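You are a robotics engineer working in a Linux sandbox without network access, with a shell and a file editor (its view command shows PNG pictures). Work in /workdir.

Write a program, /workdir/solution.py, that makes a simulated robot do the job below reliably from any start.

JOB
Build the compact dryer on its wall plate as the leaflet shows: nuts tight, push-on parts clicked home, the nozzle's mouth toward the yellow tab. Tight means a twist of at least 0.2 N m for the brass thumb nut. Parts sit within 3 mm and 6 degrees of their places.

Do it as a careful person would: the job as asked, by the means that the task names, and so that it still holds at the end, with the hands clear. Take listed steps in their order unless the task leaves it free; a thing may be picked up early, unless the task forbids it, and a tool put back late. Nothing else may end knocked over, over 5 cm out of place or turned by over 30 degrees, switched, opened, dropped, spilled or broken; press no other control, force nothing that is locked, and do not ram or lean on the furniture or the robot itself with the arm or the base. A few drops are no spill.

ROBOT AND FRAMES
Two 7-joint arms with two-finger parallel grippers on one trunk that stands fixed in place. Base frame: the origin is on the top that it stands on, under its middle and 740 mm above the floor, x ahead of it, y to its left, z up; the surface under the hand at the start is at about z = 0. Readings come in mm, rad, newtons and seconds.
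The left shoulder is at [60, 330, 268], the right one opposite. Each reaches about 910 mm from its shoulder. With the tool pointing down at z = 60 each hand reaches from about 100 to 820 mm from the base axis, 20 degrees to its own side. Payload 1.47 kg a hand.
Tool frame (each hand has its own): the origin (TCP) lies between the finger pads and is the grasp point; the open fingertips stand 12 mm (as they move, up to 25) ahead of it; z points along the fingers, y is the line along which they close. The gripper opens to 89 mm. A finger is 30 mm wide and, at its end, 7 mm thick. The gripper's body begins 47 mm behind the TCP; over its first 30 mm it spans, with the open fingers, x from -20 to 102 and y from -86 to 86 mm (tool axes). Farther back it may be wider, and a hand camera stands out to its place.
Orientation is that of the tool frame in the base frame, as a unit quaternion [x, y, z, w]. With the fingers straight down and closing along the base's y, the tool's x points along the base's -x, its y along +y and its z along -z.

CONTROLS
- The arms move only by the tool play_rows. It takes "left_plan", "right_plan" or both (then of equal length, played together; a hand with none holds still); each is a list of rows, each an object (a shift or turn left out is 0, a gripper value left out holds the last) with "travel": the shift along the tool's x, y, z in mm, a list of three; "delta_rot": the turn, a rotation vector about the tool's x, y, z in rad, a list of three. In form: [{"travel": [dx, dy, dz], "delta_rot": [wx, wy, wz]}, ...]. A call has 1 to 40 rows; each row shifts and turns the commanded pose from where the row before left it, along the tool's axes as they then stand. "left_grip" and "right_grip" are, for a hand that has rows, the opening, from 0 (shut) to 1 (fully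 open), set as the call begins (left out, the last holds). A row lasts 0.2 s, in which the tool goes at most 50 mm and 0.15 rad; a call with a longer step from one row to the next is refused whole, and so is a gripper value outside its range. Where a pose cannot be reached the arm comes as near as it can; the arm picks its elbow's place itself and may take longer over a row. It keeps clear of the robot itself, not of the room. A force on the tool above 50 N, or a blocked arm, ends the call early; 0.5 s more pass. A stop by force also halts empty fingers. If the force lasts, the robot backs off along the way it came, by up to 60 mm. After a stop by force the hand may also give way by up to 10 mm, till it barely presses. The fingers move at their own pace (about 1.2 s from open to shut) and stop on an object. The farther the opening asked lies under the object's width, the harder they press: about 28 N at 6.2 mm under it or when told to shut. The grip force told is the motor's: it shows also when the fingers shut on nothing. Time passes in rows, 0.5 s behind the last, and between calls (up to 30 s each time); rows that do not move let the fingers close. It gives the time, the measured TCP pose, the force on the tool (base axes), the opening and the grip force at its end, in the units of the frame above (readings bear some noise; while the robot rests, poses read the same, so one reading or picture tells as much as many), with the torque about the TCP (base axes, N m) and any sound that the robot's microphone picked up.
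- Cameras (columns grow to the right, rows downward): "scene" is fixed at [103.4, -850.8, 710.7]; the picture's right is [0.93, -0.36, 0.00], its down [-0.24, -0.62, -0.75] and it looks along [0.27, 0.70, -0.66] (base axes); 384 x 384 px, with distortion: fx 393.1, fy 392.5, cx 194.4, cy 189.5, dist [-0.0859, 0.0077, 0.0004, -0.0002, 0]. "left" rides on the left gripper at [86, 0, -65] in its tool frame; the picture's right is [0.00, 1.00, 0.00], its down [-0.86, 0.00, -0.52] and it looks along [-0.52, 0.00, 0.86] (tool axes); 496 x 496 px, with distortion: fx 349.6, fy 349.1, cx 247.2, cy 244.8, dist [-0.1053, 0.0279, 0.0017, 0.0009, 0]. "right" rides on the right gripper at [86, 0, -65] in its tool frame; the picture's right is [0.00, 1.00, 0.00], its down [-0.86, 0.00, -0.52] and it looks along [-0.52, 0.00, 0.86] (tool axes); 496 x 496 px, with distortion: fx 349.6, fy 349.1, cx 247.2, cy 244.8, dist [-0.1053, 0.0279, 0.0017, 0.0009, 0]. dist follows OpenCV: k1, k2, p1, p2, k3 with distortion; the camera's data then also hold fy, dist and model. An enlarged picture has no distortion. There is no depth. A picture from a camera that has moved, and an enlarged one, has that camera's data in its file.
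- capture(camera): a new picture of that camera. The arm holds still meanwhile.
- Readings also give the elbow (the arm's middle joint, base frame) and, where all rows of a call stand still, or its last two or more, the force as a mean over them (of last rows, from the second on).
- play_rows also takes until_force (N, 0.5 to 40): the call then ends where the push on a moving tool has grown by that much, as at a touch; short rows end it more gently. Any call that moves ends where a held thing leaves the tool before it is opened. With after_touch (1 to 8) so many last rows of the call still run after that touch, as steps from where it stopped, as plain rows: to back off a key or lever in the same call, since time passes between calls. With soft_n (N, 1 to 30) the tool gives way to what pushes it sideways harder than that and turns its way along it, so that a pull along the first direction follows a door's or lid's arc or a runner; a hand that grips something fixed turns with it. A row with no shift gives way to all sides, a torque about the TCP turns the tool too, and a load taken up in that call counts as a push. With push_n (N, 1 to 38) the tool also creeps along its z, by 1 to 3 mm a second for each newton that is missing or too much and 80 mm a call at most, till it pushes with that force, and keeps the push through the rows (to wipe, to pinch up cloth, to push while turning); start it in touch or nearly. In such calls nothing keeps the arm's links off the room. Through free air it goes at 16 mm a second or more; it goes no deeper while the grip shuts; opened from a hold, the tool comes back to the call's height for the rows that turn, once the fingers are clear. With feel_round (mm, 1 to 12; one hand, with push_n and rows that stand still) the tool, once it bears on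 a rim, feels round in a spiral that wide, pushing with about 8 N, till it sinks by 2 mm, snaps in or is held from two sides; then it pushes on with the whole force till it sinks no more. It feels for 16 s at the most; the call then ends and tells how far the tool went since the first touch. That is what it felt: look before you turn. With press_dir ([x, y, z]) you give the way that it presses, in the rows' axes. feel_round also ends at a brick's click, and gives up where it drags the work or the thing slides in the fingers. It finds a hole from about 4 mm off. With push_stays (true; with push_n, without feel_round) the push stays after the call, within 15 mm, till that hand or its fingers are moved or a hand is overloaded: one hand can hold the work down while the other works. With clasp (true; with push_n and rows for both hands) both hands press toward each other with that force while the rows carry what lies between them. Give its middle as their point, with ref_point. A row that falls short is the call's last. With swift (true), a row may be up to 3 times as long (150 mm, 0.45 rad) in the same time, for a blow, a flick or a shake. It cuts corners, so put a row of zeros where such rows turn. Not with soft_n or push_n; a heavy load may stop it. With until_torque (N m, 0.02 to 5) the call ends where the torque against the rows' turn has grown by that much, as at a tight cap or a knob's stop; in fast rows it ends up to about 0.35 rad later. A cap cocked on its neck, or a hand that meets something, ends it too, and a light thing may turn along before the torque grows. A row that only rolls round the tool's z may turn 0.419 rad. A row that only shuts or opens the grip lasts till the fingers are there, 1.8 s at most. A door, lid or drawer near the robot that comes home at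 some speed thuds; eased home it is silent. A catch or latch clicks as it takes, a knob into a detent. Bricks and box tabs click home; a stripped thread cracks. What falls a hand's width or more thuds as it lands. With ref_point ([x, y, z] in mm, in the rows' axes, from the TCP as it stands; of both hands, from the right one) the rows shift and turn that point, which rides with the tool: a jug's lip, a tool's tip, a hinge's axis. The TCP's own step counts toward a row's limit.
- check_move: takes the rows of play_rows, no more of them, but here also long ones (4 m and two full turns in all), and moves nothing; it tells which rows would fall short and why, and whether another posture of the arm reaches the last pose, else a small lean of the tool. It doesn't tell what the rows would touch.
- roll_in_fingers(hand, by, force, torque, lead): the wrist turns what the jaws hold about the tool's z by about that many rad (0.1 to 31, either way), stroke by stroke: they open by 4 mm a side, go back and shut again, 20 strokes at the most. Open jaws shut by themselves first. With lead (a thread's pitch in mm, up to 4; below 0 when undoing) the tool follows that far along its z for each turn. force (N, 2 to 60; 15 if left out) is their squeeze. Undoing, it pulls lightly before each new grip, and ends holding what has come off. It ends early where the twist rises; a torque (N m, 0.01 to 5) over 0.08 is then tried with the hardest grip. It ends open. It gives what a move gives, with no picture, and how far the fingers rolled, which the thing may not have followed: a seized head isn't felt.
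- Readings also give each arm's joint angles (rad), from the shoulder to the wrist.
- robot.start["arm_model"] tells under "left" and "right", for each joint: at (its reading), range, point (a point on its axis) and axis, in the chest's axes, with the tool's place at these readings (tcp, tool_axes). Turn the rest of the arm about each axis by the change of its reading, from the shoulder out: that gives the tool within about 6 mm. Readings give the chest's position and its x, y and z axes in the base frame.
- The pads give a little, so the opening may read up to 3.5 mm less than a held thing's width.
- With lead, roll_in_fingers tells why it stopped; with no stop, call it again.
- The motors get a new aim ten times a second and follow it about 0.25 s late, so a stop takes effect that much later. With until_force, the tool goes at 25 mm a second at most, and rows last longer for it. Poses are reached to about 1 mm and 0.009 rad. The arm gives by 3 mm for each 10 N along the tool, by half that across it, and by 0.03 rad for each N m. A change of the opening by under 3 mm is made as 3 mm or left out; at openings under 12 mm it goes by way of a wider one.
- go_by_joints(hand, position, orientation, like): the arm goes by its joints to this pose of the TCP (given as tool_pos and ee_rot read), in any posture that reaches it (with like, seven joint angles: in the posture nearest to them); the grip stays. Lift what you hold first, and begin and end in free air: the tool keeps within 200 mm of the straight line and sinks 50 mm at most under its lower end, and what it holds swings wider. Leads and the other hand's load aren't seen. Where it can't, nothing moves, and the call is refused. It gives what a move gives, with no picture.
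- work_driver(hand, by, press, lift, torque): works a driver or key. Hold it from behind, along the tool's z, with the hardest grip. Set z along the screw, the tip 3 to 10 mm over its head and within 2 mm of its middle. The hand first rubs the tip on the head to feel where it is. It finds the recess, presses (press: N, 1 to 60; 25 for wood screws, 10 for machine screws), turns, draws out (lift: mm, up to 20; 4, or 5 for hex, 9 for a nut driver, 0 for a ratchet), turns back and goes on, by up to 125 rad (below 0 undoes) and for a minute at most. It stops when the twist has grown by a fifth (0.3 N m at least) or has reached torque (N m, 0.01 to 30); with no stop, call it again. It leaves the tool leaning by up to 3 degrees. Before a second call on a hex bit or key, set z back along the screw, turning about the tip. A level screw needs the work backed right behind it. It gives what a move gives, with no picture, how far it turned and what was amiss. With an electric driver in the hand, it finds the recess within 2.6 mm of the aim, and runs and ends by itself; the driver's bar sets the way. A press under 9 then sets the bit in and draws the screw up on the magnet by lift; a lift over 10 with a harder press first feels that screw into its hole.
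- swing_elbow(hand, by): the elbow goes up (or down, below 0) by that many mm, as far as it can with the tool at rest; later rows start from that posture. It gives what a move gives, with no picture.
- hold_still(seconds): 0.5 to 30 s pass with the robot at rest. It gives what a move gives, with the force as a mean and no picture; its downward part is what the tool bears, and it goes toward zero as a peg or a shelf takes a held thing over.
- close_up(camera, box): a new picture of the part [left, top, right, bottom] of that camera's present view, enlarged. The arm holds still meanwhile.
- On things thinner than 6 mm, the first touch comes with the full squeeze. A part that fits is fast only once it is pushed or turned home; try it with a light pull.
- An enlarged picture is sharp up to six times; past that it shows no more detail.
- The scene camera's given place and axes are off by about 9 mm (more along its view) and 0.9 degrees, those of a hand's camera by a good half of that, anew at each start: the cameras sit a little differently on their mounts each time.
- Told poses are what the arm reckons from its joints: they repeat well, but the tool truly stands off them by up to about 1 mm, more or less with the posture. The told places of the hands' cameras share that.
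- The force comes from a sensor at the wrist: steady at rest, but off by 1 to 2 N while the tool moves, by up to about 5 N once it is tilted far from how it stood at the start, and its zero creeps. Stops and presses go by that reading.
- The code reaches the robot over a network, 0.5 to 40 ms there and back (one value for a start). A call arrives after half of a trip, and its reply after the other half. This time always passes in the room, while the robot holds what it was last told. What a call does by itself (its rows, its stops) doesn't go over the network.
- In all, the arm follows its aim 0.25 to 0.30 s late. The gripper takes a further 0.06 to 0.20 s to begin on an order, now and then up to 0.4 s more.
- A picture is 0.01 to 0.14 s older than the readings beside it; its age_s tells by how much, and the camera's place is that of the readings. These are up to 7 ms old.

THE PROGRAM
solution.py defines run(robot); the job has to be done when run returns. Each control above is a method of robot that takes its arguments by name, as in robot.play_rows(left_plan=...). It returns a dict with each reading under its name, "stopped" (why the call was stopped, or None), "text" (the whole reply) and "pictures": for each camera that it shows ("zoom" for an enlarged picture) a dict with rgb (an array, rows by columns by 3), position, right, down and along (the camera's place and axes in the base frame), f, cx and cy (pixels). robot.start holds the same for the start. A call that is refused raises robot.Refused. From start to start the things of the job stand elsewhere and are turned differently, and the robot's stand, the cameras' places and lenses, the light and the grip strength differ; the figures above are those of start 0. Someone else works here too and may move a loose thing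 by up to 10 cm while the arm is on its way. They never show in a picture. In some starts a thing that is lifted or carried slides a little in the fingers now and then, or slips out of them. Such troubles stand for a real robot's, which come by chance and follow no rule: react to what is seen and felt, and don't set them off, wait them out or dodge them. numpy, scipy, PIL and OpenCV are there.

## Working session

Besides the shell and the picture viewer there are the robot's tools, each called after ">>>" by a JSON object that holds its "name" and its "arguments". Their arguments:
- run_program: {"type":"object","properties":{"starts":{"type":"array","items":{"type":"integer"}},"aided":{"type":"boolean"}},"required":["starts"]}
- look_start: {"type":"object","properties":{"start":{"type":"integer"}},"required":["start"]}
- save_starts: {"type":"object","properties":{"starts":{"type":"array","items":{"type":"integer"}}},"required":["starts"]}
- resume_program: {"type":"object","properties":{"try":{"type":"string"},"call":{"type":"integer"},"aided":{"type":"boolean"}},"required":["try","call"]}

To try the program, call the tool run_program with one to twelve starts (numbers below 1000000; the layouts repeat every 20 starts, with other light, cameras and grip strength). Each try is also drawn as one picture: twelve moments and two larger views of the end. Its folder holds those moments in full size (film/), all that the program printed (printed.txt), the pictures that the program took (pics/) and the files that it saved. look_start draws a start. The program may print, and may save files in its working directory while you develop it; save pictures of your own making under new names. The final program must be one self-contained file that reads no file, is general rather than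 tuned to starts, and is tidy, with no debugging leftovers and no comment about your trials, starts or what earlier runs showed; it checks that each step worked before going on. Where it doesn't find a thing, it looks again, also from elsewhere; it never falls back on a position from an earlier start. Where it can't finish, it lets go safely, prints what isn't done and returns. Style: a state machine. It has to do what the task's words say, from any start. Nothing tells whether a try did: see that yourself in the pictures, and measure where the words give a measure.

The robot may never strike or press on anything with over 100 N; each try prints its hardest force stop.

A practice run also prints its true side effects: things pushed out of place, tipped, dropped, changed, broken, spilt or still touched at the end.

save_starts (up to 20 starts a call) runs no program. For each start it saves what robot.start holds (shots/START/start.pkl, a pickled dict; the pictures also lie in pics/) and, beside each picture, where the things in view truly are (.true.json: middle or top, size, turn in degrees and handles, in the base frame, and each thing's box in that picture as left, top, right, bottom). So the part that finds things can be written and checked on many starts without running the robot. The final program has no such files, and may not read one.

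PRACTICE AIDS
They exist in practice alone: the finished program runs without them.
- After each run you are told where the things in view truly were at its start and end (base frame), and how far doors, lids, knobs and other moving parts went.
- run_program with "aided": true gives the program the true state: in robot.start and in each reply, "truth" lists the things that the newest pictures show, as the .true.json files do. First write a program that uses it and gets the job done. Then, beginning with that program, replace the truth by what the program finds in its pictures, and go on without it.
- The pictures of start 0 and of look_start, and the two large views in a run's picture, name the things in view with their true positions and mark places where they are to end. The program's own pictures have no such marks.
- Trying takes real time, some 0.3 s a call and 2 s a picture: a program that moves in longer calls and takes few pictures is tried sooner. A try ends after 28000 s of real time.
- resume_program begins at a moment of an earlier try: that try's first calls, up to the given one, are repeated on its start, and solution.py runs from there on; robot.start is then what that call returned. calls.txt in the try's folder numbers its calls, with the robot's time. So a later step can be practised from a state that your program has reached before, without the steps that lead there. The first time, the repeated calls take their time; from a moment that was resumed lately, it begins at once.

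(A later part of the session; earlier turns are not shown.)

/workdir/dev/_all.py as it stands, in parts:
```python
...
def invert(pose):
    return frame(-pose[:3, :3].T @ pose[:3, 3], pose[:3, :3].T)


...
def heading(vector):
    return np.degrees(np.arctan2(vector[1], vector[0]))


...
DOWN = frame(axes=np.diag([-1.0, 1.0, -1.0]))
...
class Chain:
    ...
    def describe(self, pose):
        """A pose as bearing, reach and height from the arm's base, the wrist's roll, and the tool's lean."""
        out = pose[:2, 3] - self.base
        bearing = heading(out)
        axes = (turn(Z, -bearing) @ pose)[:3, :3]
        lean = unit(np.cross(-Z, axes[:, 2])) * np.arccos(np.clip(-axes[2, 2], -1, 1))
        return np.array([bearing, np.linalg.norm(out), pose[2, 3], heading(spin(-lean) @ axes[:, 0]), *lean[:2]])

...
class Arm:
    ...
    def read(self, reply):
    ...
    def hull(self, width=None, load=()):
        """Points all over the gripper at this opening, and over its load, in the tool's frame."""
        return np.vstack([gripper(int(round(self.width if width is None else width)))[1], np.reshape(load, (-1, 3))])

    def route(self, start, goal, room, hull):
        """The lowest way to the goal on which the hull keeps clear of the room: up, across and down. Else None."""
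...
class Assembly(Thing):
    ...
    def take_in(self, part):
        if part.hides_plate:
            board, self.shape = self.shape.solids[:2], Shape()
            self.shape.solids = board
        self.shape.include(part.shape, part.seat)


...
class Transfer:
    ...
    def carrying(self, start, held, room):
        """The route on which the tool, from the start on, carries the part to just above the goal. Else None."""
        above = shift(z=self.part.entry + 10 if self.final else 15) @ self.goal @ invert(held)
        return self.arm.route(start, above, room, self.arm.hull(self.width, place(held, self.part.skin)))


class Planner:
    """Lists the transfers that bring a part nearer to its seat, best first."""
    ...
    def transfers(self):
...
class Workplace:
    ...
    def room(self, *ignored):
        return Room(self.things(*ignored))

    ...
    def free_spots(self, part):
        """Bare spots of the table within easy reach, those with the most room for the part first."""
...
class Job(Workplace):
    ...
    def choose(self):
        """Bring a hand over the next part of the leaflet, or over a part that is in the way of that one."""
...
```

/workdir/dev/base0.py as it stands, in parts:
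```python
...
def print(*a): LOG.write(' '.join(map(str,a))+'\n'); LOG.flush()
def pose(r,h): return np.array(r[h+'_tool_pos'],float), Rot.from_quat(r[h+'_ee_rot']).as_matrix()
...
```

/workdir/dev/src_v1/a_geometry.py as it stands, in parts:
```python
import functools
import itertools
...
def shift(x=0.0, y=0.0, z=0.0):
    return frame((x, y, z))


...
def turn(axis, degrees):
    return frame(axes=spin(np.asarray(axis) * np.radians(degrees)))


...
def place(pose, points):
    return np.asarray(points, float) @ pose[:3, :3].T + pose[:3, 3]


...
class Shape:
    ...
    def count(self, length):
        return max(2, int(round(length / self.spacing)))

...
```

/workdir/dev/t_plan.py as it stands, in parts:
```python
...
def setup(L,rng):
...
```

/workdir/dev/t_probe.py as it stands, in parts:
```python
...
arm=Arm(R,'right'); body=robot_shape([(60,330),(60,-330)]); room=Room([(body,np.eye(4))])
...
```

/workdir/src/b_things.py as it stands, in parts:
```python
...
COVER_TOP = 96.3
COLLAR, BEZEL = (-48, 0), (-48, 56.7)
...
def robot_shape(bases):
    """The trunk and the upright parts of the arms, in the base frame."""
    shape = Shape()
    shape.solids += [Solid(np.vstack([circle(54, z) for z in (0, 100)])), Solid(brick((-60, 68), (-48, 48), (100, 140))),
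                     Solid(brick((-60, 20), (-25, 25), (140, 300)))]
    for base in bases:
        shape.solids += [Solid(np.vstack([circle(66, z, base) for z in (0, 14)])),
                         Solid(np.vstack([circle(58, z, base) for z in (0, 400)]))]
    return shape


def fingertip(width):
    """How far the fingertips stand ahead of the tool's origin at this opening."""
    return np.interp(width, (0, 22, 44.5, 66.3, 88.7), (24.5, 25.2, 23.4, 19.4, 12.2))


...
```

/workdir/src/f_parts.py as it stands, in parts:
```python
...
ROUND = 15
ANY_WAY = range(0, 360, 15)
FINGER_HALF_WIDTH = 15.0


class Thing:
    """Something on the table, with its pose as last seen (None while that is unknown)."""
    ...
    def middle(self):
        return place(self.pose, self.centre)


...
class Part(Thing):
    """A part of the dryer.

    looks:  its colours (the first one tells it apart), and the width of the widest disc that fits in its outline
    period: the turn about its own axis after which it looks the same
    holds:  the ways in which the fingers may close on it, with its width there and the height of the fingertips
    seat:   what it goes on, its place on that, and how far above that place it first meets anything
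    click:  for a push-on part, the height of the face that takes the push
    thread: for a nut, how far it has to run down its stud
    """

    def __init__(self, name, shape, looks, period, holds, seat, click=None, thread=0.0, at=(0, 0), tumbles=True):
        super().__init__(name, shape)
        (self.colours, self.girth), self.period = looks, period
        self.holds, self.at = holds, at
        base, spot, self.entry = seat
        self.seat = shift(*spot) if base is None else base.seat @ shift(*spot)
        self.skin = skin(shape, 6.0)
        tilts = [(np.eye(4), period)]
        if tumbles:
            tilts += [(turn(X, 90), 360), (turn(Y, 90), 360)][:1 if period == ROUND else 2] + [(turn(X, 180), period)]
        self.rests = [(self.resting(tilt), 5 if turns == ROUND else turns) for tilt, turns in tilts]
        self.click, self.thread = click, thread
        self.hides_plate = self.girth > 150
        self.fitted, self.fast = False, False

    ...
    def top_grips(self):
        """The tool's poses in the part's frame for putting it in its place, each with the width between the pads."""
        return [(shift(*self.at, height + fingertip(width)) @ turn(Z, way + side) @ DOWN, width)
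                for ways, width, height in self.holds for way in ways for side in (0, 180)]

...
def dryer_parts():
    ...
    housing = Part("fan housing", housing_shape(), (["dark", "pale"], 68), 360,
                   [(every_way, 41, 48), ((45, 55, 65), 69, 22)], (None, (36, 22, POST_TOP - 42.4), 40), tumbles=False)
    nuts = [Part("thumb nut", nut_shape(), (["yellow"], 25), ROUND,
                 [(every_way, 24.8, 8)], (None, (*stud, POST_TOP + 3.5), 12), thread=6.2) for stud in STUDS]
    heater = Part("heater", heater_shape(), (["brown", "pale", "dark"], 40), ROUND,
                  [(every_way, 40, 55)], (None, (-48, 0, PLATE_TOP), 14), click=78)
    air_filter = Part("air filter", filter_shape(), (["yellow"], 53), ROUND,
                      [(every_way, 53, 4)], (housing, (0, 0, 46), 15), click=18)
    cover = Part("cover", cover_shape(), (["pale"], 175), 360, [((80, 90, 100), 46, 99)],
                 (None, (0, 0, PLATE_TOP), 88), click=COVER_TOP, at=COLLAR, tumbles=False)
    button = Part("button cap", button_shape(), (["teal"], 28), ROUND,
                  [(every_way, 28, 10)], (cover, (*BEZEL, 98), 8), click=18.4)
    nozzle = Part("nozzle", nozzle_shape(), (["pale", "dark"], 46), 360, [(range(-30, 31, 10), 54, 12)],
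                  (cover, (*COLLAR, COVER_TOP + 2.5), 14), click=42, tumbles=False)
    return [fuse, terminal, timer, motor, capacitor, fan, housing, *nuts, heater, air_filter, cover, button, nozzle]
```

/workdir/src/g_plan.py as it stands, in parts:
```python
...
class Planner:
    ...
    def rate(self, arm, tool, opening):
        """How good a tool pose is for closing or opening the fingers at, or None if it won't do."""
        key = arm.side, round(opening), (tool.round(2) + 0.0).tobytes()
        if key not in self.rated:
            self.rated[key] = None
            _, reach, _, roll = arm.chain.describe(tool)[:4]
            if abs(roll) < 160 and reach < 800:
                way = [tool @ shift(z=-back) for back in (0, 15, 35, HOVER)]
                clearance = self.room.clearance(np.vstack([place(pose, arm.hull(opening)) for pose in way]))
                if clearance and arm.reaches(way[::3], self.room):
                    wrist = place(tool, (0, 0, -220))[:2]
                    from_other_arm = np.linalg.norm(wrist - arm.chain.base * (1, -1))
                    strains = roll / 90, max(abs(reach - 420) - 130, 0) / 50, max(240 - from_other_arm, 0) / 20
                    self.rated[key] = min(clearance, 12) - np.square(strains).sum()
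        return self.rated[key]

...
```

```bash
cd /workdir && cat src/c_vision.py src/d_search.py
```

```text
# ---------------------------------------------------------------------------
# Pictures, and fitting a shape's edges to them
# ---------------------------------------------------------------------------

class View:
    """One picture, freed of distortion, with the place of its camera and the things that block its sight."""

    def __init__(self, picture, mount=np.eye(4), blockers=()):
        self.rgb = np.ascontiguousarray(picture["rgb"])
        self.focal = float(picture["f"])
        self.centre = np.array([picture["cx"], picture["cy"]], float)
        if picture.get("dist") is not None:
            lens = np.array([[self.focal, 0, self.centre[0]], [0, picture["fy"], self.centre[1]], [0, 0, 1]])
            ideal = np.array([[self.focal, 0, self.centre[0]], [0, self.focal, self.centre[1]], [0, 0, 1]])
            self.rgb = cv2.undistort(self.rgb, lens, np.asarray(picture["dist"], float), None, ideal)
        axes = Rotation.from_matrix(np.array([picture["right"], picture["down"], picture["along"]]).T).as_matrix()
        self.told = frame(picture["position"], axes)
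        self.pose = self.told @ mount
        self.blockers = list(blockers)
        self.size = np.array(self.rgb.shape[1::-1])
        self.blurred = {}

    @property
    def eye(self):
        return self.pose[:3, 3]

    def pixels(self, local):
        return self.centre + self.focal * local[..., :2] / np.maximum(local[..., 2:], 1.0)

    def project(self, points):
        return self.pixels(place(invert(self.pose), points))

    def on_level(self, pixels, z):
        """The points at height z that these pixels show."""
        flat = (np.asarray(pixels, float) - self.centre) / self.focal
        rays = np.concatenate([flat, np.ones(flat.shape[:-1] + (1,))], -1) @ self.pose[:3, :3].T
        return self.eye + rays * ((z - self.eye[2]) / np.minimum(rays[..., 2], -1e-3))[..., None]

    def contains(self, pixels, margin=2):
        return np.all((pixels >= margin) & (pixels <= self.size - 1 - margin), axis=-1)

    def blocked(self, points):
        hidden = np.zeros(len(points), bool)
        for shape, pose in self.blockers:
            back = invert(pose)
            hidden |= shape.hides(place(back, points), place(back, self.eye))
        return hidden

    def tone(self, step):
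        """The picture with its dark tones stretched, smoothed for sampling every step pixels."""
        level = max(0, int(round(2 * np.log2(step))))
        if level not in self.blurred:
            tone = np.sqrt(self.rgb.astype(np.float32) / 255 + 0.02)
            self.blurred[level] = cv2.GaussianBlur(tone, (0, 0), 0.75 * 2 ** (level / 2))
        return self.blurred[level]


def sample(image, pixels):
    pixels = pixels.astype(np.float32)
    return cv2.remap(image, pixels[..., 0], pixels[..., 1], cv2.INTER_LINEAR, borderMode=cv2.BORDER_REPLICATE)


class Match:
    """The visible edge points of a shape in one view, each with the picture's edge nearest to it."""

    FAINT, CLEAR = 0.008, 0.035

    def __init__(self, view, shape, pose, reach):
        eye = place(invert(pose), view.eye)
        points, tangents = shape.edges(eye)
        world = place(pose, points)
        pixels = view.project(world)
        along = view.project(world + 0.1 * tangents @ pose[:3, :3].T) - pixels
        depth = place(invert(view.pose), world)[:, 2]
        seen = view.contains(pixels, 4) & (depth > 20) & (np.linalg.norm(along, axis=1) * depth > 0.02 * view.focal)
        seen[seen] = ~shape.hides(points[seen], eye)
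        seen[seen] = ~view.blocked(world[seen])
        self.view, self.index, self.points = view, np.flatnonzero(seen), points[seen]
        along, pixels = unit(along[seen]), pixels[seen]
        self.normals = along[:, ::-1] * (1, -1)
        self.scale = view.focal / np.median(depth[seen] if seen.any() else 300)
        self.span = max(reach * self.scale, 2.5)
        self.offsets, self.weights = self.search(pixels, along) if seen.any() else (np.zeros(0), np.zeros(0))
        self.targets = pixels + self.offsets[:, None] * self.normals

    def search(self, pixels, along):
        step = max(1.0, self.span / 9)
        half = int(np.ceil(self.span / step)) + 2
        across = np.arange(-half, half + 1) * step
        line = pixels[:, None] + across[None, :, None] * self.normals[:, None]
        tone = self.view.tone(step)
        profile = sum(sample(tone, line + k * step * along[:, None]) for k in (-1.5, 0, 1.5)) / 3
        slope = np.linalg.norm(profile[:, 2:] - profile[:, :-2], axis=2)
        before, here, after = slope[:, :-2], slope[:, 1:-1], slope[:, 2:]
        strength = np.tanh((here - self.FAINT).clip(0) / self.CLEAR) * ((here >= before) & (here > after))
        offsets = across[2:-2] + step * 0.5 * (before - after) / np.minimum(before - 2 * here + after, -1e-6)
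        merit = strength * (1 + here.clip(0, 0.3)) * np.exp(-2 * (across[2:-2] / self.span) ** 2)
        best = np.arange(len(pixels)), merit.argmax(1)
        return offsets[best].clip(-self.span, self.span), strength[best]

    def misses(self, pose, camera=None):
        """How far (pixels) each point lies from its edge, with the shape and the camera at these poses."""
        local = place(invert(self.view.pose if camera is None else camera) @ pose, self.points)
        return ((self.view.pixels(local) - self.targets) * self.normals).sum(1)

    def support(self):
        """For each point, from 0 to 1, how well an edge of the picture bears it out."""
        return self.weights * np.exp(-0.5 * (self.offsets / max(0.3 * self.scale, 0.8)) ** 2)


def solve(misses, matches, values, doubt, rounds=3):
    """Robust least squares: misses(values) gives the matches' misses; doubt is each value's prior spread."""
    weights = np.concatenate([match.weights for match in matches])
    widths = np.concatenate([np.full(len(match.weights), 0.3 * match.span) for match in matches])
    for _ in range(rounds):
        now = misses(values)
        slopes = np.array([(misses(values + 1e-4 * step) - now) / 1e-4 for step in np.diag(doubt)]).T
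        trust = weights / (widths ** 2 + now ** 2) ** 2 * widths ** 2
        normal = slopes.T @ (slopes * trust[:, None]) + np.eye(len(values))
        values = values - doubt * np.linalg.solve(normal, slopes.T @ (trust * now) + values / doubt)
    return values


ON_TABLE = np.array([20, 20, 0.05, 1e-4, 1e-4, 0.5])
ANYHOW = np.array([10, 10, 10, 0.2, 0.2, 0.3])


def fit(shape, views, pose, doubt=ON_TABLE, reaches=(5, 3, 2, 1.2, 0.8), axes=np.eye(3)):
    """Move the shape till its edges lie on the pictures'. Returns the pose and the share of edges borne out.

    doubt says how far it may shift along, and turn about, the given axes; reaches are the search widths (mm).
    """
    def moved(values):
        return nudge(pose, np.r_[axes @ values[:3], axes @ values[3:]])

    values = np.zeros(6)
    for reach in reaches:
        matches = [Match(view, shape, moved(values), reach) for view in views]
        values = solve(lambda v: np.concatenate([match.misses(moved(v)) for match in matches]),
                       matches, values, np.asarray(doubt, float))
    return moved(values), agreement(shape, views, moved(values))


def agreement(shape, views, pose):
    support = np.concatenate([Match(view, shape, pose, 0.8).support() for view in views])
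    return support.sum() / max(len(support), 30)

# ---------------------------------------------------------------------------
# Finding things: by their colours first, then by their edges
# ---------------------------------------------------------------------------

# Each colour as log(red / green) and log(blue / green), counted from the table's wood.
HUES = {"wood": (0.03, 0.0), "pale": (-0.19, 0.38), "brown": (0.3, -0.06), "orange": (0.72, -0.18), "red": (1.0, 0.28),
        "yellow": (0.0, -0.72), "green": (-1.0, -0.28), "teal": (-1.0, 0.4), "blue": (-0.7, 0.95)}
COLOURS = [*HUES, "dark"]


def wood_colour(view):
    """The mean colour of the table's wood as this camera sees it."""
    rgb = cv2.blur(view.rgb, (5, 5)).reshape(-1, 3).astype(float)
    return np.median(rgb[(rgb[:, 0] > 1.05 * rgb[:, 1]) & (rgb[:, 1] > 1.15 * rgb[:, 2]) & (rgb[:, 1] > 40)], axis=0)


def colour_map(view, wood):
    """For each pixel, the index of its colour in COLOURS."""
    light = np.log((cv2.GaussianBlur(view.rgb.astype(np.float32), (0, 0), 0.8) + 2) / (wood + 2).astype(np.float32))
    hue = light[..., ::2] - light[..., 1:2]
    labels = np.argmin([np.square(hue - np.float32(mark)).sum(2) for mark in HUES.values()], axis=0)
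    brightest = light.max(2)
    labels[(brightest < -1.4) | (labels == COLOURS.index("pale")) & (brightest < -0.5)] = COLOURS.index("dark")
    return labels


def coloured(labels, colours):
    return np.isin(labels, [COLOURS.index(colour) for colour in colours])


def silhouette(view, things, margin=0):
    """The pixels that the things cover, and so many more round them."""
    mask = np.zeros(view.size[::-1], np.uint8)
    for shape, pose in things:
        for solid in shape.solids:
            local = place(invert(view.pose) @ pose, solid.corners)
            if local[:, 2].max() > 5:
                local[:, 2] = local[:, 2].clip(5)
                outline = cv2.convexHull(view.pixels(local).clip(-9000, 9000).round().astype(np.int32))
                cv2.fillConvexPoly(mask, outline, 1)
    return cv2.distanceTransform(1 - mask, cv2.DIST_L2, 3) <= margin


class Spot:
    """A patch of a picture that isn't bare table: its middle, the widest disc (mm) that fits in, and its colours."""

    def __init__(self, view, labels, unknown, core, depth):
        rows, columns = np.nonzero(core)
        self.pixel = np.array([columns.mean(), rows.mean()])
        self.girth = 2 * depth * place(invert(view.pose), view.on_level(self.pixel, 20))[2] / view.focal
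        away = cv2.distanceTransform(np.uint8(~core), cv2.DIST_L2, 3) / depth
        self.patch, around = away < 0.8, (away > 1.3) & (away < 1.8)
        self.stands_alone = unknown[around].sum() < 0.3 * around.sum()
        self.shares = np.bincount(labels[self.patch], minlength=len(COLOURS)) / self.patch.sum()

    def share(self, colours):
        return sum(self.shares[COLOURS.index(colour)] for colour in colours)


def spots(view, labels, known):
    """The patches that neither the table nor the known things account for, widest first."""
    mask = cv2.morphologyEx(np.uint8(labels > 0), cv2.MORPH_CLOSE, np.ones((3, 3)))
    holes = ndimage.label(mask == 0)[0]
    mask[np.bincount(holes.ravel())[holes] < 400] = 1
    mask[silhouette(view, [*known, *view.blockers], 5) | (view.rgb.max(2) == 0)] = 0
    found, unknown = [], mask.copy()
    while len(found) < 60:
        depth = cv2.distanceTransform(np.pad(mask, 1), cv2.DIST_L2, 5)[1:-1, 1:-1]
        if depth.max() < 4:
            break
        cores = ndimage.label(depth > 0.8 * depth.max())[0]
        found.append(Spot(view, labels, unknown, cores == cores.flat[depth.argmax()], depth.max()))
        mask[cv2.dilate(np.uint8(found[-1].patch), np.ones((5, 5))) > 0] = 0
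    return found


def colour_agreement(view, labels, shape, pose, colours):
    """The share of a thing's outline that has its colours, less half the share of its surroundings that has."""
    sighted = ~silhouette(view, view.blockers[:1], 3)
    margin = view.focal / np.linalg.norm(view.eye - pose[:3, 3])
    inside = silhouette(view, [(shape, pose)]) & sighted
    around = silhouette(view, [(shape, pose)], 7 * margin) & ~silhouette(view, [(shape, pose), *view.blockers], 2 * margin)
    alike = coloured(labels, colours)
    return alike[inside].sum() / max(inside.sum(), 60) - 0.5 * alike[around].sum() / max(around.sum(), 1)


def edge_maps(view, step):
    """The picture shrunk by step: for each of eight directions, how clear an edge across it is."""
    size = np.ceil(view.size / step).astype(int)
    grid = np.dstack(np.meshgrid(np.arange(size[0]), np.arange(size[1]))) * step
    down, right = np.gradient(sample(view.tone(step), grid), axis=(0, 1))
    slopes = np.array([np.linalg.norm(right * np.cos(angle) + down * np.sin(angle), axis=2)
                       for angle in np.arange(8) * np.pi / 8])
    return np.tanh((2 * (slopes - 0.7 * np.roll(slopes, 4, axis=0)) - Match.FAINT).clip(0) / Match.CLEAR)


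def scan(shape, view, poses, grain, spread):
    """Slide each pose over the table, in steps of grain up to spread; returns (score, best pose) for each."""
    step = max(1.0, grain * view.focal / np.linalg.norm(view.eye - poses[0][:3, 3]))
    reach = int(spread / grain) + 1
    maps = np.pad(edge_maps(view, step), ((0, 0), (reach + 1, reach + 1), (reach + 1, reach + 1)), constant_values=0.3)
    windows = np.lib.stride_tricks.sliding_window_view(maps, (2 * reach + 1,) * 2, axis=(1, 2))
    results = []
    for pose in poses:
        eye = place(invert(pose), view.eye)
        points, tangents = shape.edges(eye)
        some = slice(None, None, len(points) // 260 + 1)
        shown = ~shape.hides(points[some], eye)
        world = place(pose, points[some][shown])
        pixels = view.project(world)
        along = view.project(world + 0.1 * tangents[some][shown] @ pose[:3, :3].T) - pixels
        inside = view.contains(pixels)
        direction = (np.arctan2(-along[:, 0], along[:, 1]) * 8 / np.pi).round().astype(int) % 8
        columns, rows = (pixels[inside] / step).round().astype(int).T + 1
        score = (windows[direction[inside], rows, columns] - 0.3).sum(0)
        best = np.array(np.unravel_index(score.argmax(), score.shape))[::-1]
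        middle = world.mean(0)
        moved = view.on_level(view.project(middle) + (best - reach) * step, middle[2]) - middle
        results.append((score.max(), shift(*moved) @ pose))
    return results


def track(shape, views, pose, spread=5.0, doubt=ON_TABLE):
    """Find again a thing that has shifted by up to spread from this pose. Returns its pose and its agreement."""
    pose = scan(shape, views[0], [pose], 0.8, spread)[0][1]
    return fit(shape, views, pose, doubt, (2.5, 1.6, 1.2, 0.8))


def settle(shape, views, found, doubt):
    """Improve on a fit (a pose and its agreement) that may have caught on the wrong ones of close edges."""
    for step in circle(1.3, 0, count=6):
        other = fit(shape, views, shift(*step) @ found[0], doubt, (1.1, 0.9, 0.8))
        found = max(found, other, key=lambda entry: entry[1])
    return found


def locate(shape, views, rests, middle, spread=None, tries=5):
    """The resting pose near the middle (a point on the table) that the pictures bear out best, and how well.

    rests lists the ways in which the thing can rest, each with the turn after which it looks the same again.
    """
    grain = max(0.7, np.ptp(shape.corners(), axis=0).max() / 56)
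    poses = [shift(*middle) @ turn(Z, yaw) @ rest for rest, period in rests for yaw in range(0, period, 5)]
    chosen = []
    for _, pose in sorted(scan(shape, views[0], poses, grain, spread or 18 * grain), key=lambda entry: -entry[0]):
        if len(chosen) < tries and all(gap(pose, other)[1] > 14 for other in chosen):
            chosen.append(pose)
    fits = [track(shape, views, fit(shape, views, pose, reaches=grain * np.array([2.5, 1.8, 1.2]))[0], 2 * grain)
            for pose in chosen]
    return max(fits, key=lambda entry: evidence(shape, views, entry[0]))


def evidence(shape, views, pose):
    """The edge points borne out, less a price for each that should show."""
    return sum((Match(view, shape, pose, 0.8).support() - 0.4).sum() for view in views)


def calibrate(shape, views, pose):
    """Find how a hand's camera sits on its mount from views of one fixed thing that lies near this pose.

    Returns the thing's pose and the camera's offset from its told place; the views are corrected.
    """
    doubt = np.r_[ON_TABLE, 4, 4, 7, 0.012, 0.012, 0.012, np.tile([0.3] * 3 + [0.001] * 3, len(views))]
    values = np.zeros(len(doubt))

    def arrange(v):
        mount = nudge(np.eye(4), v[6:12])
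        for view, wobble in zip(views, v[12:].reshape(-1, 6)):
            view.pose = nudge(view.told @ mount, wobble)
        return nudge(pose, v[:6]), mount

    def misses(v):
        placed = arrange(v)[0]
        return np.concatenate([match.misses(placed) for match in matches])

    matches = []
    for view in views:
        guesses = [shift(*depth * view.pose[:3, 2]) @ pose @ turn(Z, yaw)
                   for depth in range(-24, 25, 4) for yaw in (-1, 0, 1)]
        ranked = sorted(scan(shape, view, guesses, 1.0, 28), key=lambda entry: -entry[0])
        fits = [fit(shape, [view], guess, ANYHOW, (2.5, 2, 1.5, 1.2, 0.8)) for _, guess in ranked[:3]]
        matches.append(Match(view, shape, max(fits, key=lambda entry: entry[1])[0], 1.0))
    for span in (100, 20, 6):
        for match in matches:
            match.span = span
        values = solve(misses, matches, values, doubt, rounds=2)
    for reach in (1.5, 1.0, 0.8):
        matches = [Match(view, shape, arrange(values)[0], reach) for view in views]
        values = solve(misses, matches, values, doubt, rounds=2)
    return arrange(values)
```

```bash
cd /workdir && cat dev/t_plan.py dev/mk.sh dev/dbg.py dev/lg.sh dev/data.py dev/t_probe.py
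```

```text
exec(open('/workdir/dev/data.py').read())
import time
def log(*a): pass
class R:
    Refused=KeyError
    def __init__(s,L): s.start=ld(f'/workdir/shots/{L}/start.pkl')
KIND=['fuse','terminal','timer','motor','capacitor','fan','housing','nut','nut','heater','filter','cover','button','nozzle']
def setup(L,rng):
    job=Job(R(L)); T=truth(L)
    for a in job.arms: a.aim=a.pose=a.chain.aside; a.parked=True
    def get(k):
        for t in T:
            if t['kind']==k: T.remove(t); return t
    tk=lambda t:[v for k,v in t.items() if 'yaw' in k or 'turn' in k or 'deg' in k][0]
    t=get('plate'); job.plate.pose=shift(*t['centre'][:2])@turn(Z,tk(t)+90)@shift(8)
    t=get('leaflet'); job.leaflet.pose=shift(*t['centre'][:2])@turn(Z,tk(t)+90)@shift(-96) if t else job.plate.pose@shift(180)
    for p,k in zip(job.parts,KIND):
        t=get(k)
        if t is None: continue
        rest=min(p.rests[:3 if p.period==180 else 2],key=lambda r:abs(place(r[0],p.centre)[2]-t['centre'][2]))[0]
        p.pose=shift(*t['centre'][:2])@turn(Z,tk(t)+90 if rest[2,2]>.5 else rng.uniform(0,360))@rest
    py=job.plate.pose[1,3]
    job.bare={(x,y) for x in range(100,600,20) for y in range(-800,801,20) if py-530<y<py+440}
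    return job
def sim(L,seed):
    job=setup(L,np.random.default_rng(seed)); out=[]; t0=time.time()
    def travel(arm,goal,room,then=()):
        return arm.route(arm.chain.aside,goal,room,arm.hull(60)) is not None
    job.travel=travel; job.sight_plate=lambda *a:None
    for a in job.arms: a.look=lambda *a:None
    job.plate_seen_by=job.arm
    for p,k in zip(job.parts,KIND):
        if p.pose is None: p.fitted=True; job.plate.take_in(p); out.append(k+'?'); continue
        s=''
        for i in range(8):
            job.patience=20
            try: job.choose()
            except Setback as e: s+='FAIL@'+str(p.middle().round()); break
            tr=job.transfer; q=tr.part; pick=q.pose@tr.grip
            d=np.linalg.norm(place(pick,(0,0,-220))[:2]-tr.arm.chain.base*(1,-1))
            s+=(tr.arm.side[0].upper() if tr.final else tr.arm.side[0])+('' if q is p else f'[{q.name[:4]}]')+(f'({d:.0f})' if d<220 else '')
            if tr.final: break
            q.pose=tr.goal
        else: s+='LOOP'
        out.append(k[:4]+':'+s); p.pose=None; p.fitted=True; job.plate.take_in(p)
    print(L,seed,f'{time.time()-t0:.0f}s',' '.join(out),flush=True)
if __name__=='__main__':
    for L in map(int,sys.argv[2:]): sim(L,int(sys.argv[1]))
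#!/bin/bash
# mk.sh [checkpoint.pkl] [extra.py]: development build -> solution.py
cd /workdir; { cat src/[a-y]*.py dev/dbg.py; echo "RESUME = '/workdir/$1'"; [ -n "$2" ] && cat $2; } > solution.py; python3 -m py_compile solution.py


# ---- development aids (not in the final program)
import pickle, os, time as _time
_LOG = open("log.txt", "w")
_T0 = _time.time()
def log(*a):
    if a[0] in ("CHECKPOINT", "SETBACK"): a += (f"wall {_time.time() - _T0:.0f} cpu {_time.process_time():.0f}",)
    _LOG.write(" ".join(str(np.round(x, 2)) if isinstance(x, (np.ndarray, float)) else str(x) for x in a) + "\n"); _LOG.flush()
np.set_printoptions(precision=2, suppress=True, linewidth=200)
_N = [0]
def show(tag, view, items):
    _N[0] += 1; os.makedirs("ov", exist_ok=True)
    im = (255 * (view.rgb[:, :, ::-1] / 255.) ** 0.75).astype('uint8').copy()
    for shape, pose in items:
        m = Match(view, shape, pose, 0.8)
        for p, s in zip(view.project(place(pose, m.points)), m.support()):
            cv2.circle(im, tuple((p * 16).round().astype(int).tolist()), 14, (0, 255, 0) if s > 0.5 else (255, 0, 255), -1, cv2.LINE_AA, 4)
    cv2.imwrite(f"ov/{_N[0]:03d}_{tag}.jpg", im, [1, 88])
    job = _JOB[0]
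    pickle.dump(dict(png=cv2.imencode('.png', view.rgb)[1], focal=view.focal, centre=view.centre, pose=view.pose, told=view.told, poses=[p for _, p in items], tool=job.arm.pose, width=job.arm.width, held=job.held,
                     part=job.part and job.part.name, things={i: t.pose for i, t in enumerate([job.plate, job.leaflet, *job.parts])}), open(f"ov/{_N[0]:03d}_{tag}.pkl", "wb"))
    log(f"  ov{_N[0]:03d}")
_JOB = [None]; OFFSET = {}
def checkpoint(job):
    st = dict(names=[t.name for t in [job.plate, job.leaflet, *job.parts]], things=[(t.pose, getattr(t, "fitted", None), t.last_seen) for t in [job.plate, job.leaflet, *job.parts]], bare=job.bare, arm=job.arms.index(job.arm),
              arms=[(a.mount, a.wood, a.parked) for a in job.arms], seen=job.plate_seen_by and job.plate_seen_by.side)
    t = job.arm.robot.n
    pickle.dump(st, open(f"ck_{t}.pkl", "wb")); log("CHECKPOINT", t)
def resume(job):
    _JOB[0] = job
    if job.arm.robot.start["time_s"] > 1:
        st = pickle.load(open(RESUME, "rb")); th = st["things"]
        if "names" not in st: th = th[:-2] + th[:-3:-1]
        for t, (p, f, l) in zip([job.plate, job.leaflet, *job.parts], th):
            t.pose = p
            if not isinstance(t, Part): continue
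            t.last_seen = l
            if f is not None and f is not False: t.fitted, t.pose = True, None; job.plate.take_in(t)
        job.bare, job.arm = st["bare"], job.arms[st["arm"]]
        for a, (m, w, p) in zip(job.arms, st["arms"]): a.mount, a.wood, a.parked = m, w, p
        job.uncalibrated = []; job.plate_seen_by = job.arms[st["seen"] == "right"] if st.get("seen") else job.arm
        job.start = job.choose
class Spy:
    def __init__(s, robot):
        s._r = robot; s.Refused = robot.Refused; s.start = dict(robot.start); s.n = 0; s.truth = robot.start.get("truth"); s.t = 0
        if s.start["time_s"] > 1:
            s.n = int(RESUME.split("_")[-1][:-4]) + 1
            old = pickle.load(open(os.path.dirname(RESUME) + "/start.pkl", "rb"))
            s.start = {**old, **robot.hold_still(seconds=0.5), "pictures": old["pictures"]}
        pickle.dump(s.start, open("start.pkl", "wb"))
    def __getattr__(s, name):
        f = getattr(s._r, name)
        def g(**k):
            s.n += 1
            if s.n > 1500: raise RuntimeError("too many calls")
            try: r = f(**k)
            except s.Refused as e: log(f"  #{s.n} {name} REFUSED", e); raise
            s.last = r
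            if r.get("truth"): s.truth = r["truth"]
            h = k.get("hand") or ("left" if "left_plan" in k else "right")
            if name == "check_move":
                if "short" in r["text"]: log(f"  #{s.n} check:", r["text"][:200])
            elif h + "_tool_pos" in r:
                s.t = r["time_s"]
                extra = [l for l in r["text"].split("\n") if not l.startswith(("left_", "right_", "chest", "time_s", "left joints", "right joints"))]
                log(f"  #{s.n} t{r['time_s']} {name[:4]} {h[0]}", " ".join(f"{a.replace(h + '_', '')}={len(b) if a.endswith('plan') else round(b, 2) if isinstance(b, float) else b}" for a, b in k.items() if a not in ("position", "orientation", "like", "hand")),
                    r[h + "_tool_pos"], "F", r[h + "_wrist_force"], "w", r[h + "_gripper_width"], " | ".join(extra).replace("the force on the tool changed by as much as was asked", "FORCE").split("; the commanded pose now")[0])
            return r
        return g
#!/bin/bash
# lg.sh run [from] [to]: condensed log
f=$(ls -d /workdir/runs/$1*/ | head -1)log.txt
sed -n "${2:-1},${3:-\$}p" $f | grep -v "^  ov\|^STATE\|^  miss" | awk '!(/^  #/ && !/heard|stopped|roll|REFUSED|check|push_n/)' | cut -c1-${W:-190}
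exec(open('/workdir/dev/tools.py').read())
SHORT={'white capacitor':'capacitor','fan motor':'motor','black fan housing':'housing','blue timer':'timer','green terminal block':'terminal','red fuse carrier':'fuse','orange fan':'fan','brass thumb nut':'nut','yellow air filter':'filter','brown heater':'heater','white dryer cover':'cover','air nozzle':'nozzle','teal button cap':'button','dryer wall plate':'plate','dryer leaflet':'leaflet'}
def truth(start):
    L=start%20; out={}
    def add(t):
        if t['name'] in SHORT: out[(SHORT[t['name']],tuple(t['centre']))]=dict(t,kind=SHORT[t['name']])
    for f in glob.glob(f'/workdir/shots/{L}/pics/*.true.json'):
        for t in json.load(open(f))['things']: add(t)
    for f in glob.glob('/workdir/runs/010_start*/survey.pkl'):
        if int(f.split('start')[1].split('/')[0])%20==L:
            for k,s,p,pic,tr in ld(f):
                if k=='wide':
                    for t in tr: add(t)
    return list(out.values())
def pic(f):
    p=json.load(open(f[:-4]+'.json')); p['rgb']=cv2.imread(f)[:,:,::-1].copy(); return p
def views_of(run,first=False):
    out=[]
    for f in sorted(glob.glob(f'/workdir/runs/{run}/pics/*.png')):
        if '/000_' in f and not first or 'scene' in f: continue
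        v=View(pic(f)); v.file=f; v.kind=f.split('_')[-1][:-4]; v.tool=v.told@invert(CAMERA); v.blockers=[(gripper(89)[0],v.tool)]; out.append(v)
    return out
RUNS=['009_start0']+[f'010_start{k}' for k in range(20,30)]
def startof(run): return int(run.split('start')[1])
def ov(run,n):
    f=glob.glob(f'/workdir/runs/{run}*/ov/{n:03d}_*.pkl')[0]; d=ld(f); P=d['told']
    v=View(dict(rgb=cv2.imdecode(d['png'],1),f=d['focal'],cx=d['centre'][0],cy=d['centre'][1],position=P[:3,3],right=P[:3,0],down=P[:3,1],along=P[:3,2]),invert(P)@d['pose'])
    v.d=d; v.tool=d['tool']; v.mount=invert(P)@d['pose']; v.blockers=[(gripper(int(round(d['width'])))[0],d['tool'])]; v.p=d['poses'][0] if d['poses'] else None
    return v
exec(open('/workdir/dev/data.py').read())
import re,collections
D=ld('/workdir/runs/019_start0/probe.pkl'); st=ld('/workdir/shots/0/start.pkl')
class R: start=st
arm=Arm(R,'right'); body=robot_shape([(60,330),(60,-330)]); room=Room([(body,np.eye(4))])
rows=[]
for i,(P,n,t) in enumerate(D):
    m=re.search(r'short: row ([\d, ]+) \(row (\d+): ([^;]*);',t); bad=[int(x) for x in m.group(1).split(',')] if m else []
    why=m.group(3) if m else ''
    j=arm.chain.posture(P); pts=arm.chain.forward(j)[1]; c=np.array([(60,330),(0,0),(60,-330)][i%3])
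    ax=place(P,[(0,0,-z) for z in (0,100,200,280)]); d=np.linalg.norm(ax[:,:2]-c,axis=1); dw=np.linalg.norm(pts[4:6,:2]-c,axis=1); dc=np.linalg.norm(place(P,(90,0,-85))[:2]-c)
    mine=room.clearance(place(P,arm.hull(60))), room.clear(arm.chain.links(j),12)
    rows.append((i%3,n in bad,bool(bad),why,P[2,3],d,dw,dc,mine,P[:3,3]))
print(collections.Counter((r[0],r[1],r[3]) for r in rows))
for k in range(3):
    print('---',k)
    R_=[r for r in rows if r[0]==k]
    print('mine ok & robot bad',sum(r[1] and r[8][0]>0 and r[8][1] for r in R_),'mine bad & robot ok',sum(not r[1] and not(r[8][0]>0 and r[8][1]) for r in R_),'both ok',sum(not r[1] and r[8][0]>0 and r[8][1] for r in R_))
    for r in sorted([r for r in R_ if r[1] and r[8][0]>0 and r[8][1]],key=lambda r:-min(r[5].min(),r[6].min()))[:14]: print('BAD',r[9].round(),r[5].round(),r[6].round(),round(r[7]),r[8],r[3][-22:])
    for r in sorted([r for r in R_ if not r[1]],key=lambda r:min(r[5].min(),r[6].min()))[:10]: print('ok ',r[9].round(),r[5].round(),r[6].round(),round(r[7]),r[8])
print(arm.chain.points, arm.chain.axes, arm.chain.tool[:3,3])
```

```bash
cd /workdir && python3 - <<'E'
import re
def sub(f,a,b,n=1):
    s=open(f).read(); assert s.count(a)>=1,(f,a); open(f,'w').write(s.replace(a,b) if n==0 else s.replace(a,b,n))
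sub('src/b_things.py','for z in (0, 400)]))]','for z in (0, 240)]))]')
sub('src/f_parts.py','click=None, thread=0.0, at=(0, 0), tumbles=True):','click=None, thread=0.0, tumbles=True):')
sub('src/f_parts.py','        self.holds, self.at = holds, at\n','        self.holds = [Hold(*hold) for hold in holds]\n')
sub('src/f_parts.py','''        return [(shift(*self.at, height + fingertip(width)) @ turn(Z, way + side) @ DOWN, width)
                for ways, width, height in self.holds for way in ways for side in (0, 180)]''','''        return [(shift(x, 0, height + fingertip(width)) @ turn(Z, way + side) @ DOWN, width)
                for ways, width, height, x in self.holds for way in ways for side in (0, 180)]''')
sub('src/f_parts.py','FINGER_HALF_WIDTH = 15.0\n','''FINGER_HALF_WIDTH = 15.0
# Headings along which the fingers may close, the part's width there, and the height and x of the fingertips' middle.
Hold = collections.namedtuple("Hold", "ways width height x", defaults=[0])
''')
sub('src/f_parts.py','ANY_WAY = range(0, 360, 15)\n','')
sub('src/f_parts.py','    holds:  the ways in which the fingers may close on it, with its width there and the height of the fingertips\n','    holds:  how the fingers may hold it for putting it in its place\n')
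sub('src/f_parts.py','[((80, 90, 100), 46, 99)]','[((80, 90, 100), 46, 99, COLLAR[0])]')
sub('src/f_parts.py','click=COVER_TOP, at=COLLAR, tumbles','click=COVER_TOP, tumbles')
sub('src/f_parts.py','''360, [(range(-30, 31, 10), 54, 12)],
''','''360,
                  [(range(-30, 31, 10), 54, 12), (along_x, 64.3, 12, -5.1)],
''')
sub('src/a_geometry.py','import functools','import collections\nimport functools')
sub('src/g_plan.py','''            if abs(roll) < 160 and reach < 800:
''','''            from_other_arm = np.linalg.norm(place(tool, (0, 0, -220))[:2] - arm.chain.base * (1, -1))
            if abs(roll) < 160 and reach < 800 and from_other_arm > 182:
''')
sub('src/g_plan.py','''                    wrist = place(tool, (0, 0, -220))[:2]
                    from_other_arm = np.linalg.norm(wrist - arm.chain.base * (1, -1))
''','')
E
grep -n "ANY_WAY" src/*.py; sed -i 's/(160,330),(60,-330)/(60,330),(60,-330)/' dev/t_probe.py; python3 dev/t_probe.py | grep -v "^ok\|^BAD" | head -8; (python3 dev/t_plan.py 1 0 1 2 3 4 5 6 7 8 9 > /tmp/p1.txt &  python3 dev/t_plan.py 1 10 11 12 13 14 15 16 17 18 19 > /tmp/p2.txt; wait); cat /tmp/p1.txt /tmp/p2.txt
```

```text
Counter({(2, False, ''): 132, (1, False, ''): 108, (0, False, ''): 74, (0, True, 'the arm would meet the other arm'): 54, (1, True, "the arm would meet the robot's body"): 26, (2, True, "the arm would meet the robot's body"): 8, (0, True, "the arm would meet the robot's body"): 7, (1, True, 'the arm would meet the other arm'): 6, (0, True, 'the arm is stretched'): 3, (0, False, 'the arm is stretched'): 2})
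--- 0
mine ok & robot bad 28 mine bad & robot ok 12 both ok 64
--- 1
mine ok & robot bad 1 mine bad & robot ok 51 both ok 57
--- 2
mine ok & robot bad 5 mine bad & robot ok 6 both ok 126
[[  60.  -329.9  268. ]
0 1 8s fuse:lL term:rrL time:rR moto:L capa:R fan:L hous:R nut:rR nut:lL(201) heat:llL filt:R cove:L butt:R(195) nozz:rR(211)
1 1 4s fuse:rL term:rR time:rR moto:R capa:L(199) fan:R hous:R nut:R nut:R heater? filt:rR cove:L butt:R nozz:R
2 1 6s fuse:rrR term:rL(203) time:rrR moto:R capa:L fan:lL(208) hous:R nut:L nut:R heat:L filt:R cove:L butt:R nozz:lL
3 1 9s fuse:rR term:rR time:rL(208) moto:R capa:R fan:rL(208) hous:R nut:lR nut:lR heat:lL filt:L cove:L butt:L nozz:R
4 1 7s fuse:lL term:lR time:llR moto:R capa:lL fan:R hous:R nut:R nut:L heat:llR filt:R cove:L butt:R(202) nozz:lR
5 1 7s fuse:rrR term:rrL time:rR motor? capa:R fan:R hous:R nut:lL(219) nut:R heat:llL filt:rR cove:L butt:L nozz:R
6 1 5s fuse:llL term:llL time:lR moto:L capa:L fan:L hous:R nut:L nut:L heat:llL filt:L(212) cove:L butt:lL nozz:L
7 1 4s fuse:rlR(205) terminal? timer? moto:L capa:R fan:L hous:L nut:R nut:L heat:lrL filt:R cove:L butt:L nozz:L
8 1 6s fuse:rrR term:lR time:lrR moto:R capa:L fan:R hous:R nut:R nut:R heat:llL filt:L cove:L butt:L nozz:lL
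9 1 6s fuse:llR term:rR time:rR moto:lL(182) capa:R fan:R hous:R nut:R nut:L(211) heat:llR filt:R cove:L butt:L nozz:R(185)
10 1 8s fuse:llL term:lR time:lR moto:L capa:L fan:R hous:R nut:R nut:L heat:lrL filt:R cove:L butt:lL nozz:lR
11 1 5s fuse? term:rrR time:rR moto:R capacitor? fan:R hous:R nut:R nut:L heat:rlL filt:lL(201) cove:L butt:R nozz:rR(211)
12 1 6s fuse:lrR term:rR time:rR moto:R capa:R fan:L hous:R nut:rR nut:R heat:lL filt:R cove:L butt:L nozz:rR(211)
13 1 6s fuse? term:lL time:rR moto:lL capa:R fan:L hous:L nut:L nut:R heat:llL filt:L cove:L butt:rL nozz:L
14 1 5s fuse:r(216)lL term:rrR time:rR moto:L capa:L fan:R hous:R nut:R nut:R heat:lL filt:L cove:L butt:L nozz:r(216)L
15 1 6s fuse:r(211)L term:lrL time:rR moto:R capa:L fan:lR hous:R nut:R nut:L heat:lL filt:L cove:L butt:L nozz:lR
16 1 4s fuse:lL term:rL time:rR moto:L capa:L(216) fan:R hous:R nut:R nut:L heat:lL filt:R cove:L butt:L nozz:R(214)
17 1 7s fuse:lR term:lR time:rR moto:l(219)L capa:L fan:lL(206) hous:R nut:R nut:lL heat:lrL filt:R cove:L butt:R(198) nozz:L
18 1 17s fuse:rrR(192) term:llL time:R moto:L capa:rL fan:rL(184) hous:R nut:lL(211) nut:R heat:lrR filt:R cove:L butt:L nozz:llllllllLOOP
19 1 8s fuse:rrL terminal? time:lL moto:lL(208) capa:R fan:R hous:R nut:R nut? heat:llL filt:rR cove:L butt:L nozz:rR(201)
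```

```bash
cd /workdir && cat > /tmp/t.py <<'E'
import sys; sys.argv=['x']
src=open('/workdir/dev/t_plan.py').read().split("if __name__")[0]; exec(src)
job=setup(18,np.random.default_rng(1))
for p in job.parts[:-1]:
    p.pose=None; p.fitted=True; job.plate.take_in(p)
p=job.parts[-1]; print(job.plate.pose[:3,3],heading(job.plate.pose[:3,0]),p.pose[:3,3],heading(p.pose[:3,0]))
def travel(arm,goal,room,then=()):
    r=arm.route(arm.chain.aside,goal,room,arm.hull(60)) is not None; print('travel',r); return r
job.travel=travel
for i in range(3):
    pl=Planner(job.arms,p,job.plate.pose@p.seat,job.room(p),job.free_spots(p))
    for tr in itertools.islice(pl.transfers(),8):
        pick=p.pose@tr.grip
        print(i,tr.arm.side,tr.final,tr.goal[:3,3].round(),tr.arm.chain.describe(pick).round(1),tr.arm.chain.describe(tr.goal@tr.grip).round(1),tr.carrying(pick,invert(tr.grip),pl.room) is not None)
    job.patience=20; job.choose(); p.pose=job.transfer.goal
E
python3 /tmp/t.py
```

```text
[315.  40.   0.] 0.0 [164.62 476.7    0.  ] 71.0
0 left False [282. 356.   0.] [ 54.5 180.1  37.4  -3.5   0.    0.3] [  6.5 223.8  37.4 -89.    0.3   0. ] True
0 left False [282. 355.   0.] [ 54.5 180.1  37.4   6.5  -0.    0.3] [  6.5 222.9  37.4 -88.9   0.3   0. ] True
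0 left False [265. 302.   0.] [ 54.5 180.1  37.4 -13.5   0.1   0.3] [ -7.9 206.6  37.4  -0.5   0.    0.3] True
0 left False [281. 355.   0.] [ 54.5 180.1  37.4  16.5  -0.1   0.3] [  6.5 222.1  37.4 -88.9   0.3   0. ] True
0 left False [280. 355.   0.] [ 54.5 180.1  37.4  26.5  -0.1   0.2] [  6.5 221.2  37.4 -88.9   0.3   0. ] True
0 left False [279. 355.   0.] [ 54.5 180.1  37.4  36.5  -0.2   0.2] [  6.5 220.4  37.4 -89.    0.3   0. ] True
0 left False [282. 356.   0.] [ 54.5 180.1  37.4  46.5  -0.2   0.2] [  6.5 223.8  37.4 -39.    0.2   0.2] True
0 left False [278. 355.   0.] [  54.5  180.1   37.4 -133.5   -0.2    0.2] [  6.6 219.6  37.4  91.    0.3   0. ] True
travel True
1 right True [267.  40. 103.] [ 72.  720.6  33.7  45.5   0.   -0. ] [ 60.8 423.9 136.5 119.2   0.   -0. ] False
1 right True [267.  40. 103.] [  72.   720.6   33.7 -134.5    0.    -0. ] [ 60.8 423.9 136.5 -60.8   0.   -0. ] False
1 right True [267.  40. 103.] [ 72.  720.6  33.7  15.5   0.   -0. ] [ 60.8 423.9 136.5  89.2   0.   -0. ] False
1 right True [267.  40. 103.] [  72.   720.6   33.7 -104.5    0.    -0. ] [ 60.8 423.9 136.5 -30.8   0.   -0. ] False
1 right True [267.  40. 103.] [ 72.  720.6  33.7  35.5   0.   -0. ] [ 60.8 423.9 136.5 109.2   0.   -0. ] False
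1 right True [267.  40. 103.] [  72.   720.6   33.7 -124.5    0.    -0. ] [ 60.8 423.9 136.5 -50.8   0.   -0. ] False
1 right True [267.  40. 103.] [ 72.  720.6  33.7  55.5   0.   -0. ] [ 60.8 423.9 136.5 129.2   0.   -0. ] False
1 right True [267.  40. 103.] [  72.   720.6   33.7 -144.5    0.    -0. ] [ 60.8 423.9 136.5 -70.8   0.   -0. ] False
travel True
2 right True [267.  40. 103.] [ 72.1 719.6  33.7  25.6   0.   -0. ] [ 60.8 423.9 136.5 119.2   0.   -0. ] False
2 right True [267.  40. 103.] [ 72.1 719.6  33.7  -4.4   0.   -0. ] [ 60.8 423.9 136.5  89.2   0.   -0. ] False
2 right True [267.  40. 103.] [  72.1  719.6   33.7 -154.4    0.    -0. ] [ 60.8 423.9 136.5 -60.8   0.   -0. ] False
2 right True [267.  40. 103.] [ 72.1 719.6  33.7  15.6   0.   -0. ] [ 60.8 423.9 136.5 109.2   0.   -0. ] False
2 right True [267.  40. 103.] [  72.1  719.6   33.7 -124.4    0.    -0. ] [ 60.8 423.9 136.5 -30.8   0.   -0. ] False
2 right True [267.  40. 103.] [ 72.1 719.6  33.7  35.6   0.   -0. ] [ 60.8 423.9 136.5 129.2   0.   -0. ] False
2 right True [267.  40. 103.] [  72.1  719.6   33.7 -144.4    0.    -0. ] [ 60.8 423.9 136.5 -50.8   0.   -0. ] False
2 right True [267.  40. 103.] [ 72.1 719.6  33.7  55.6   0.   -0. ] [ 60.8 423.9 136.5 149.2   0.   -0. ] False
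travel True
```

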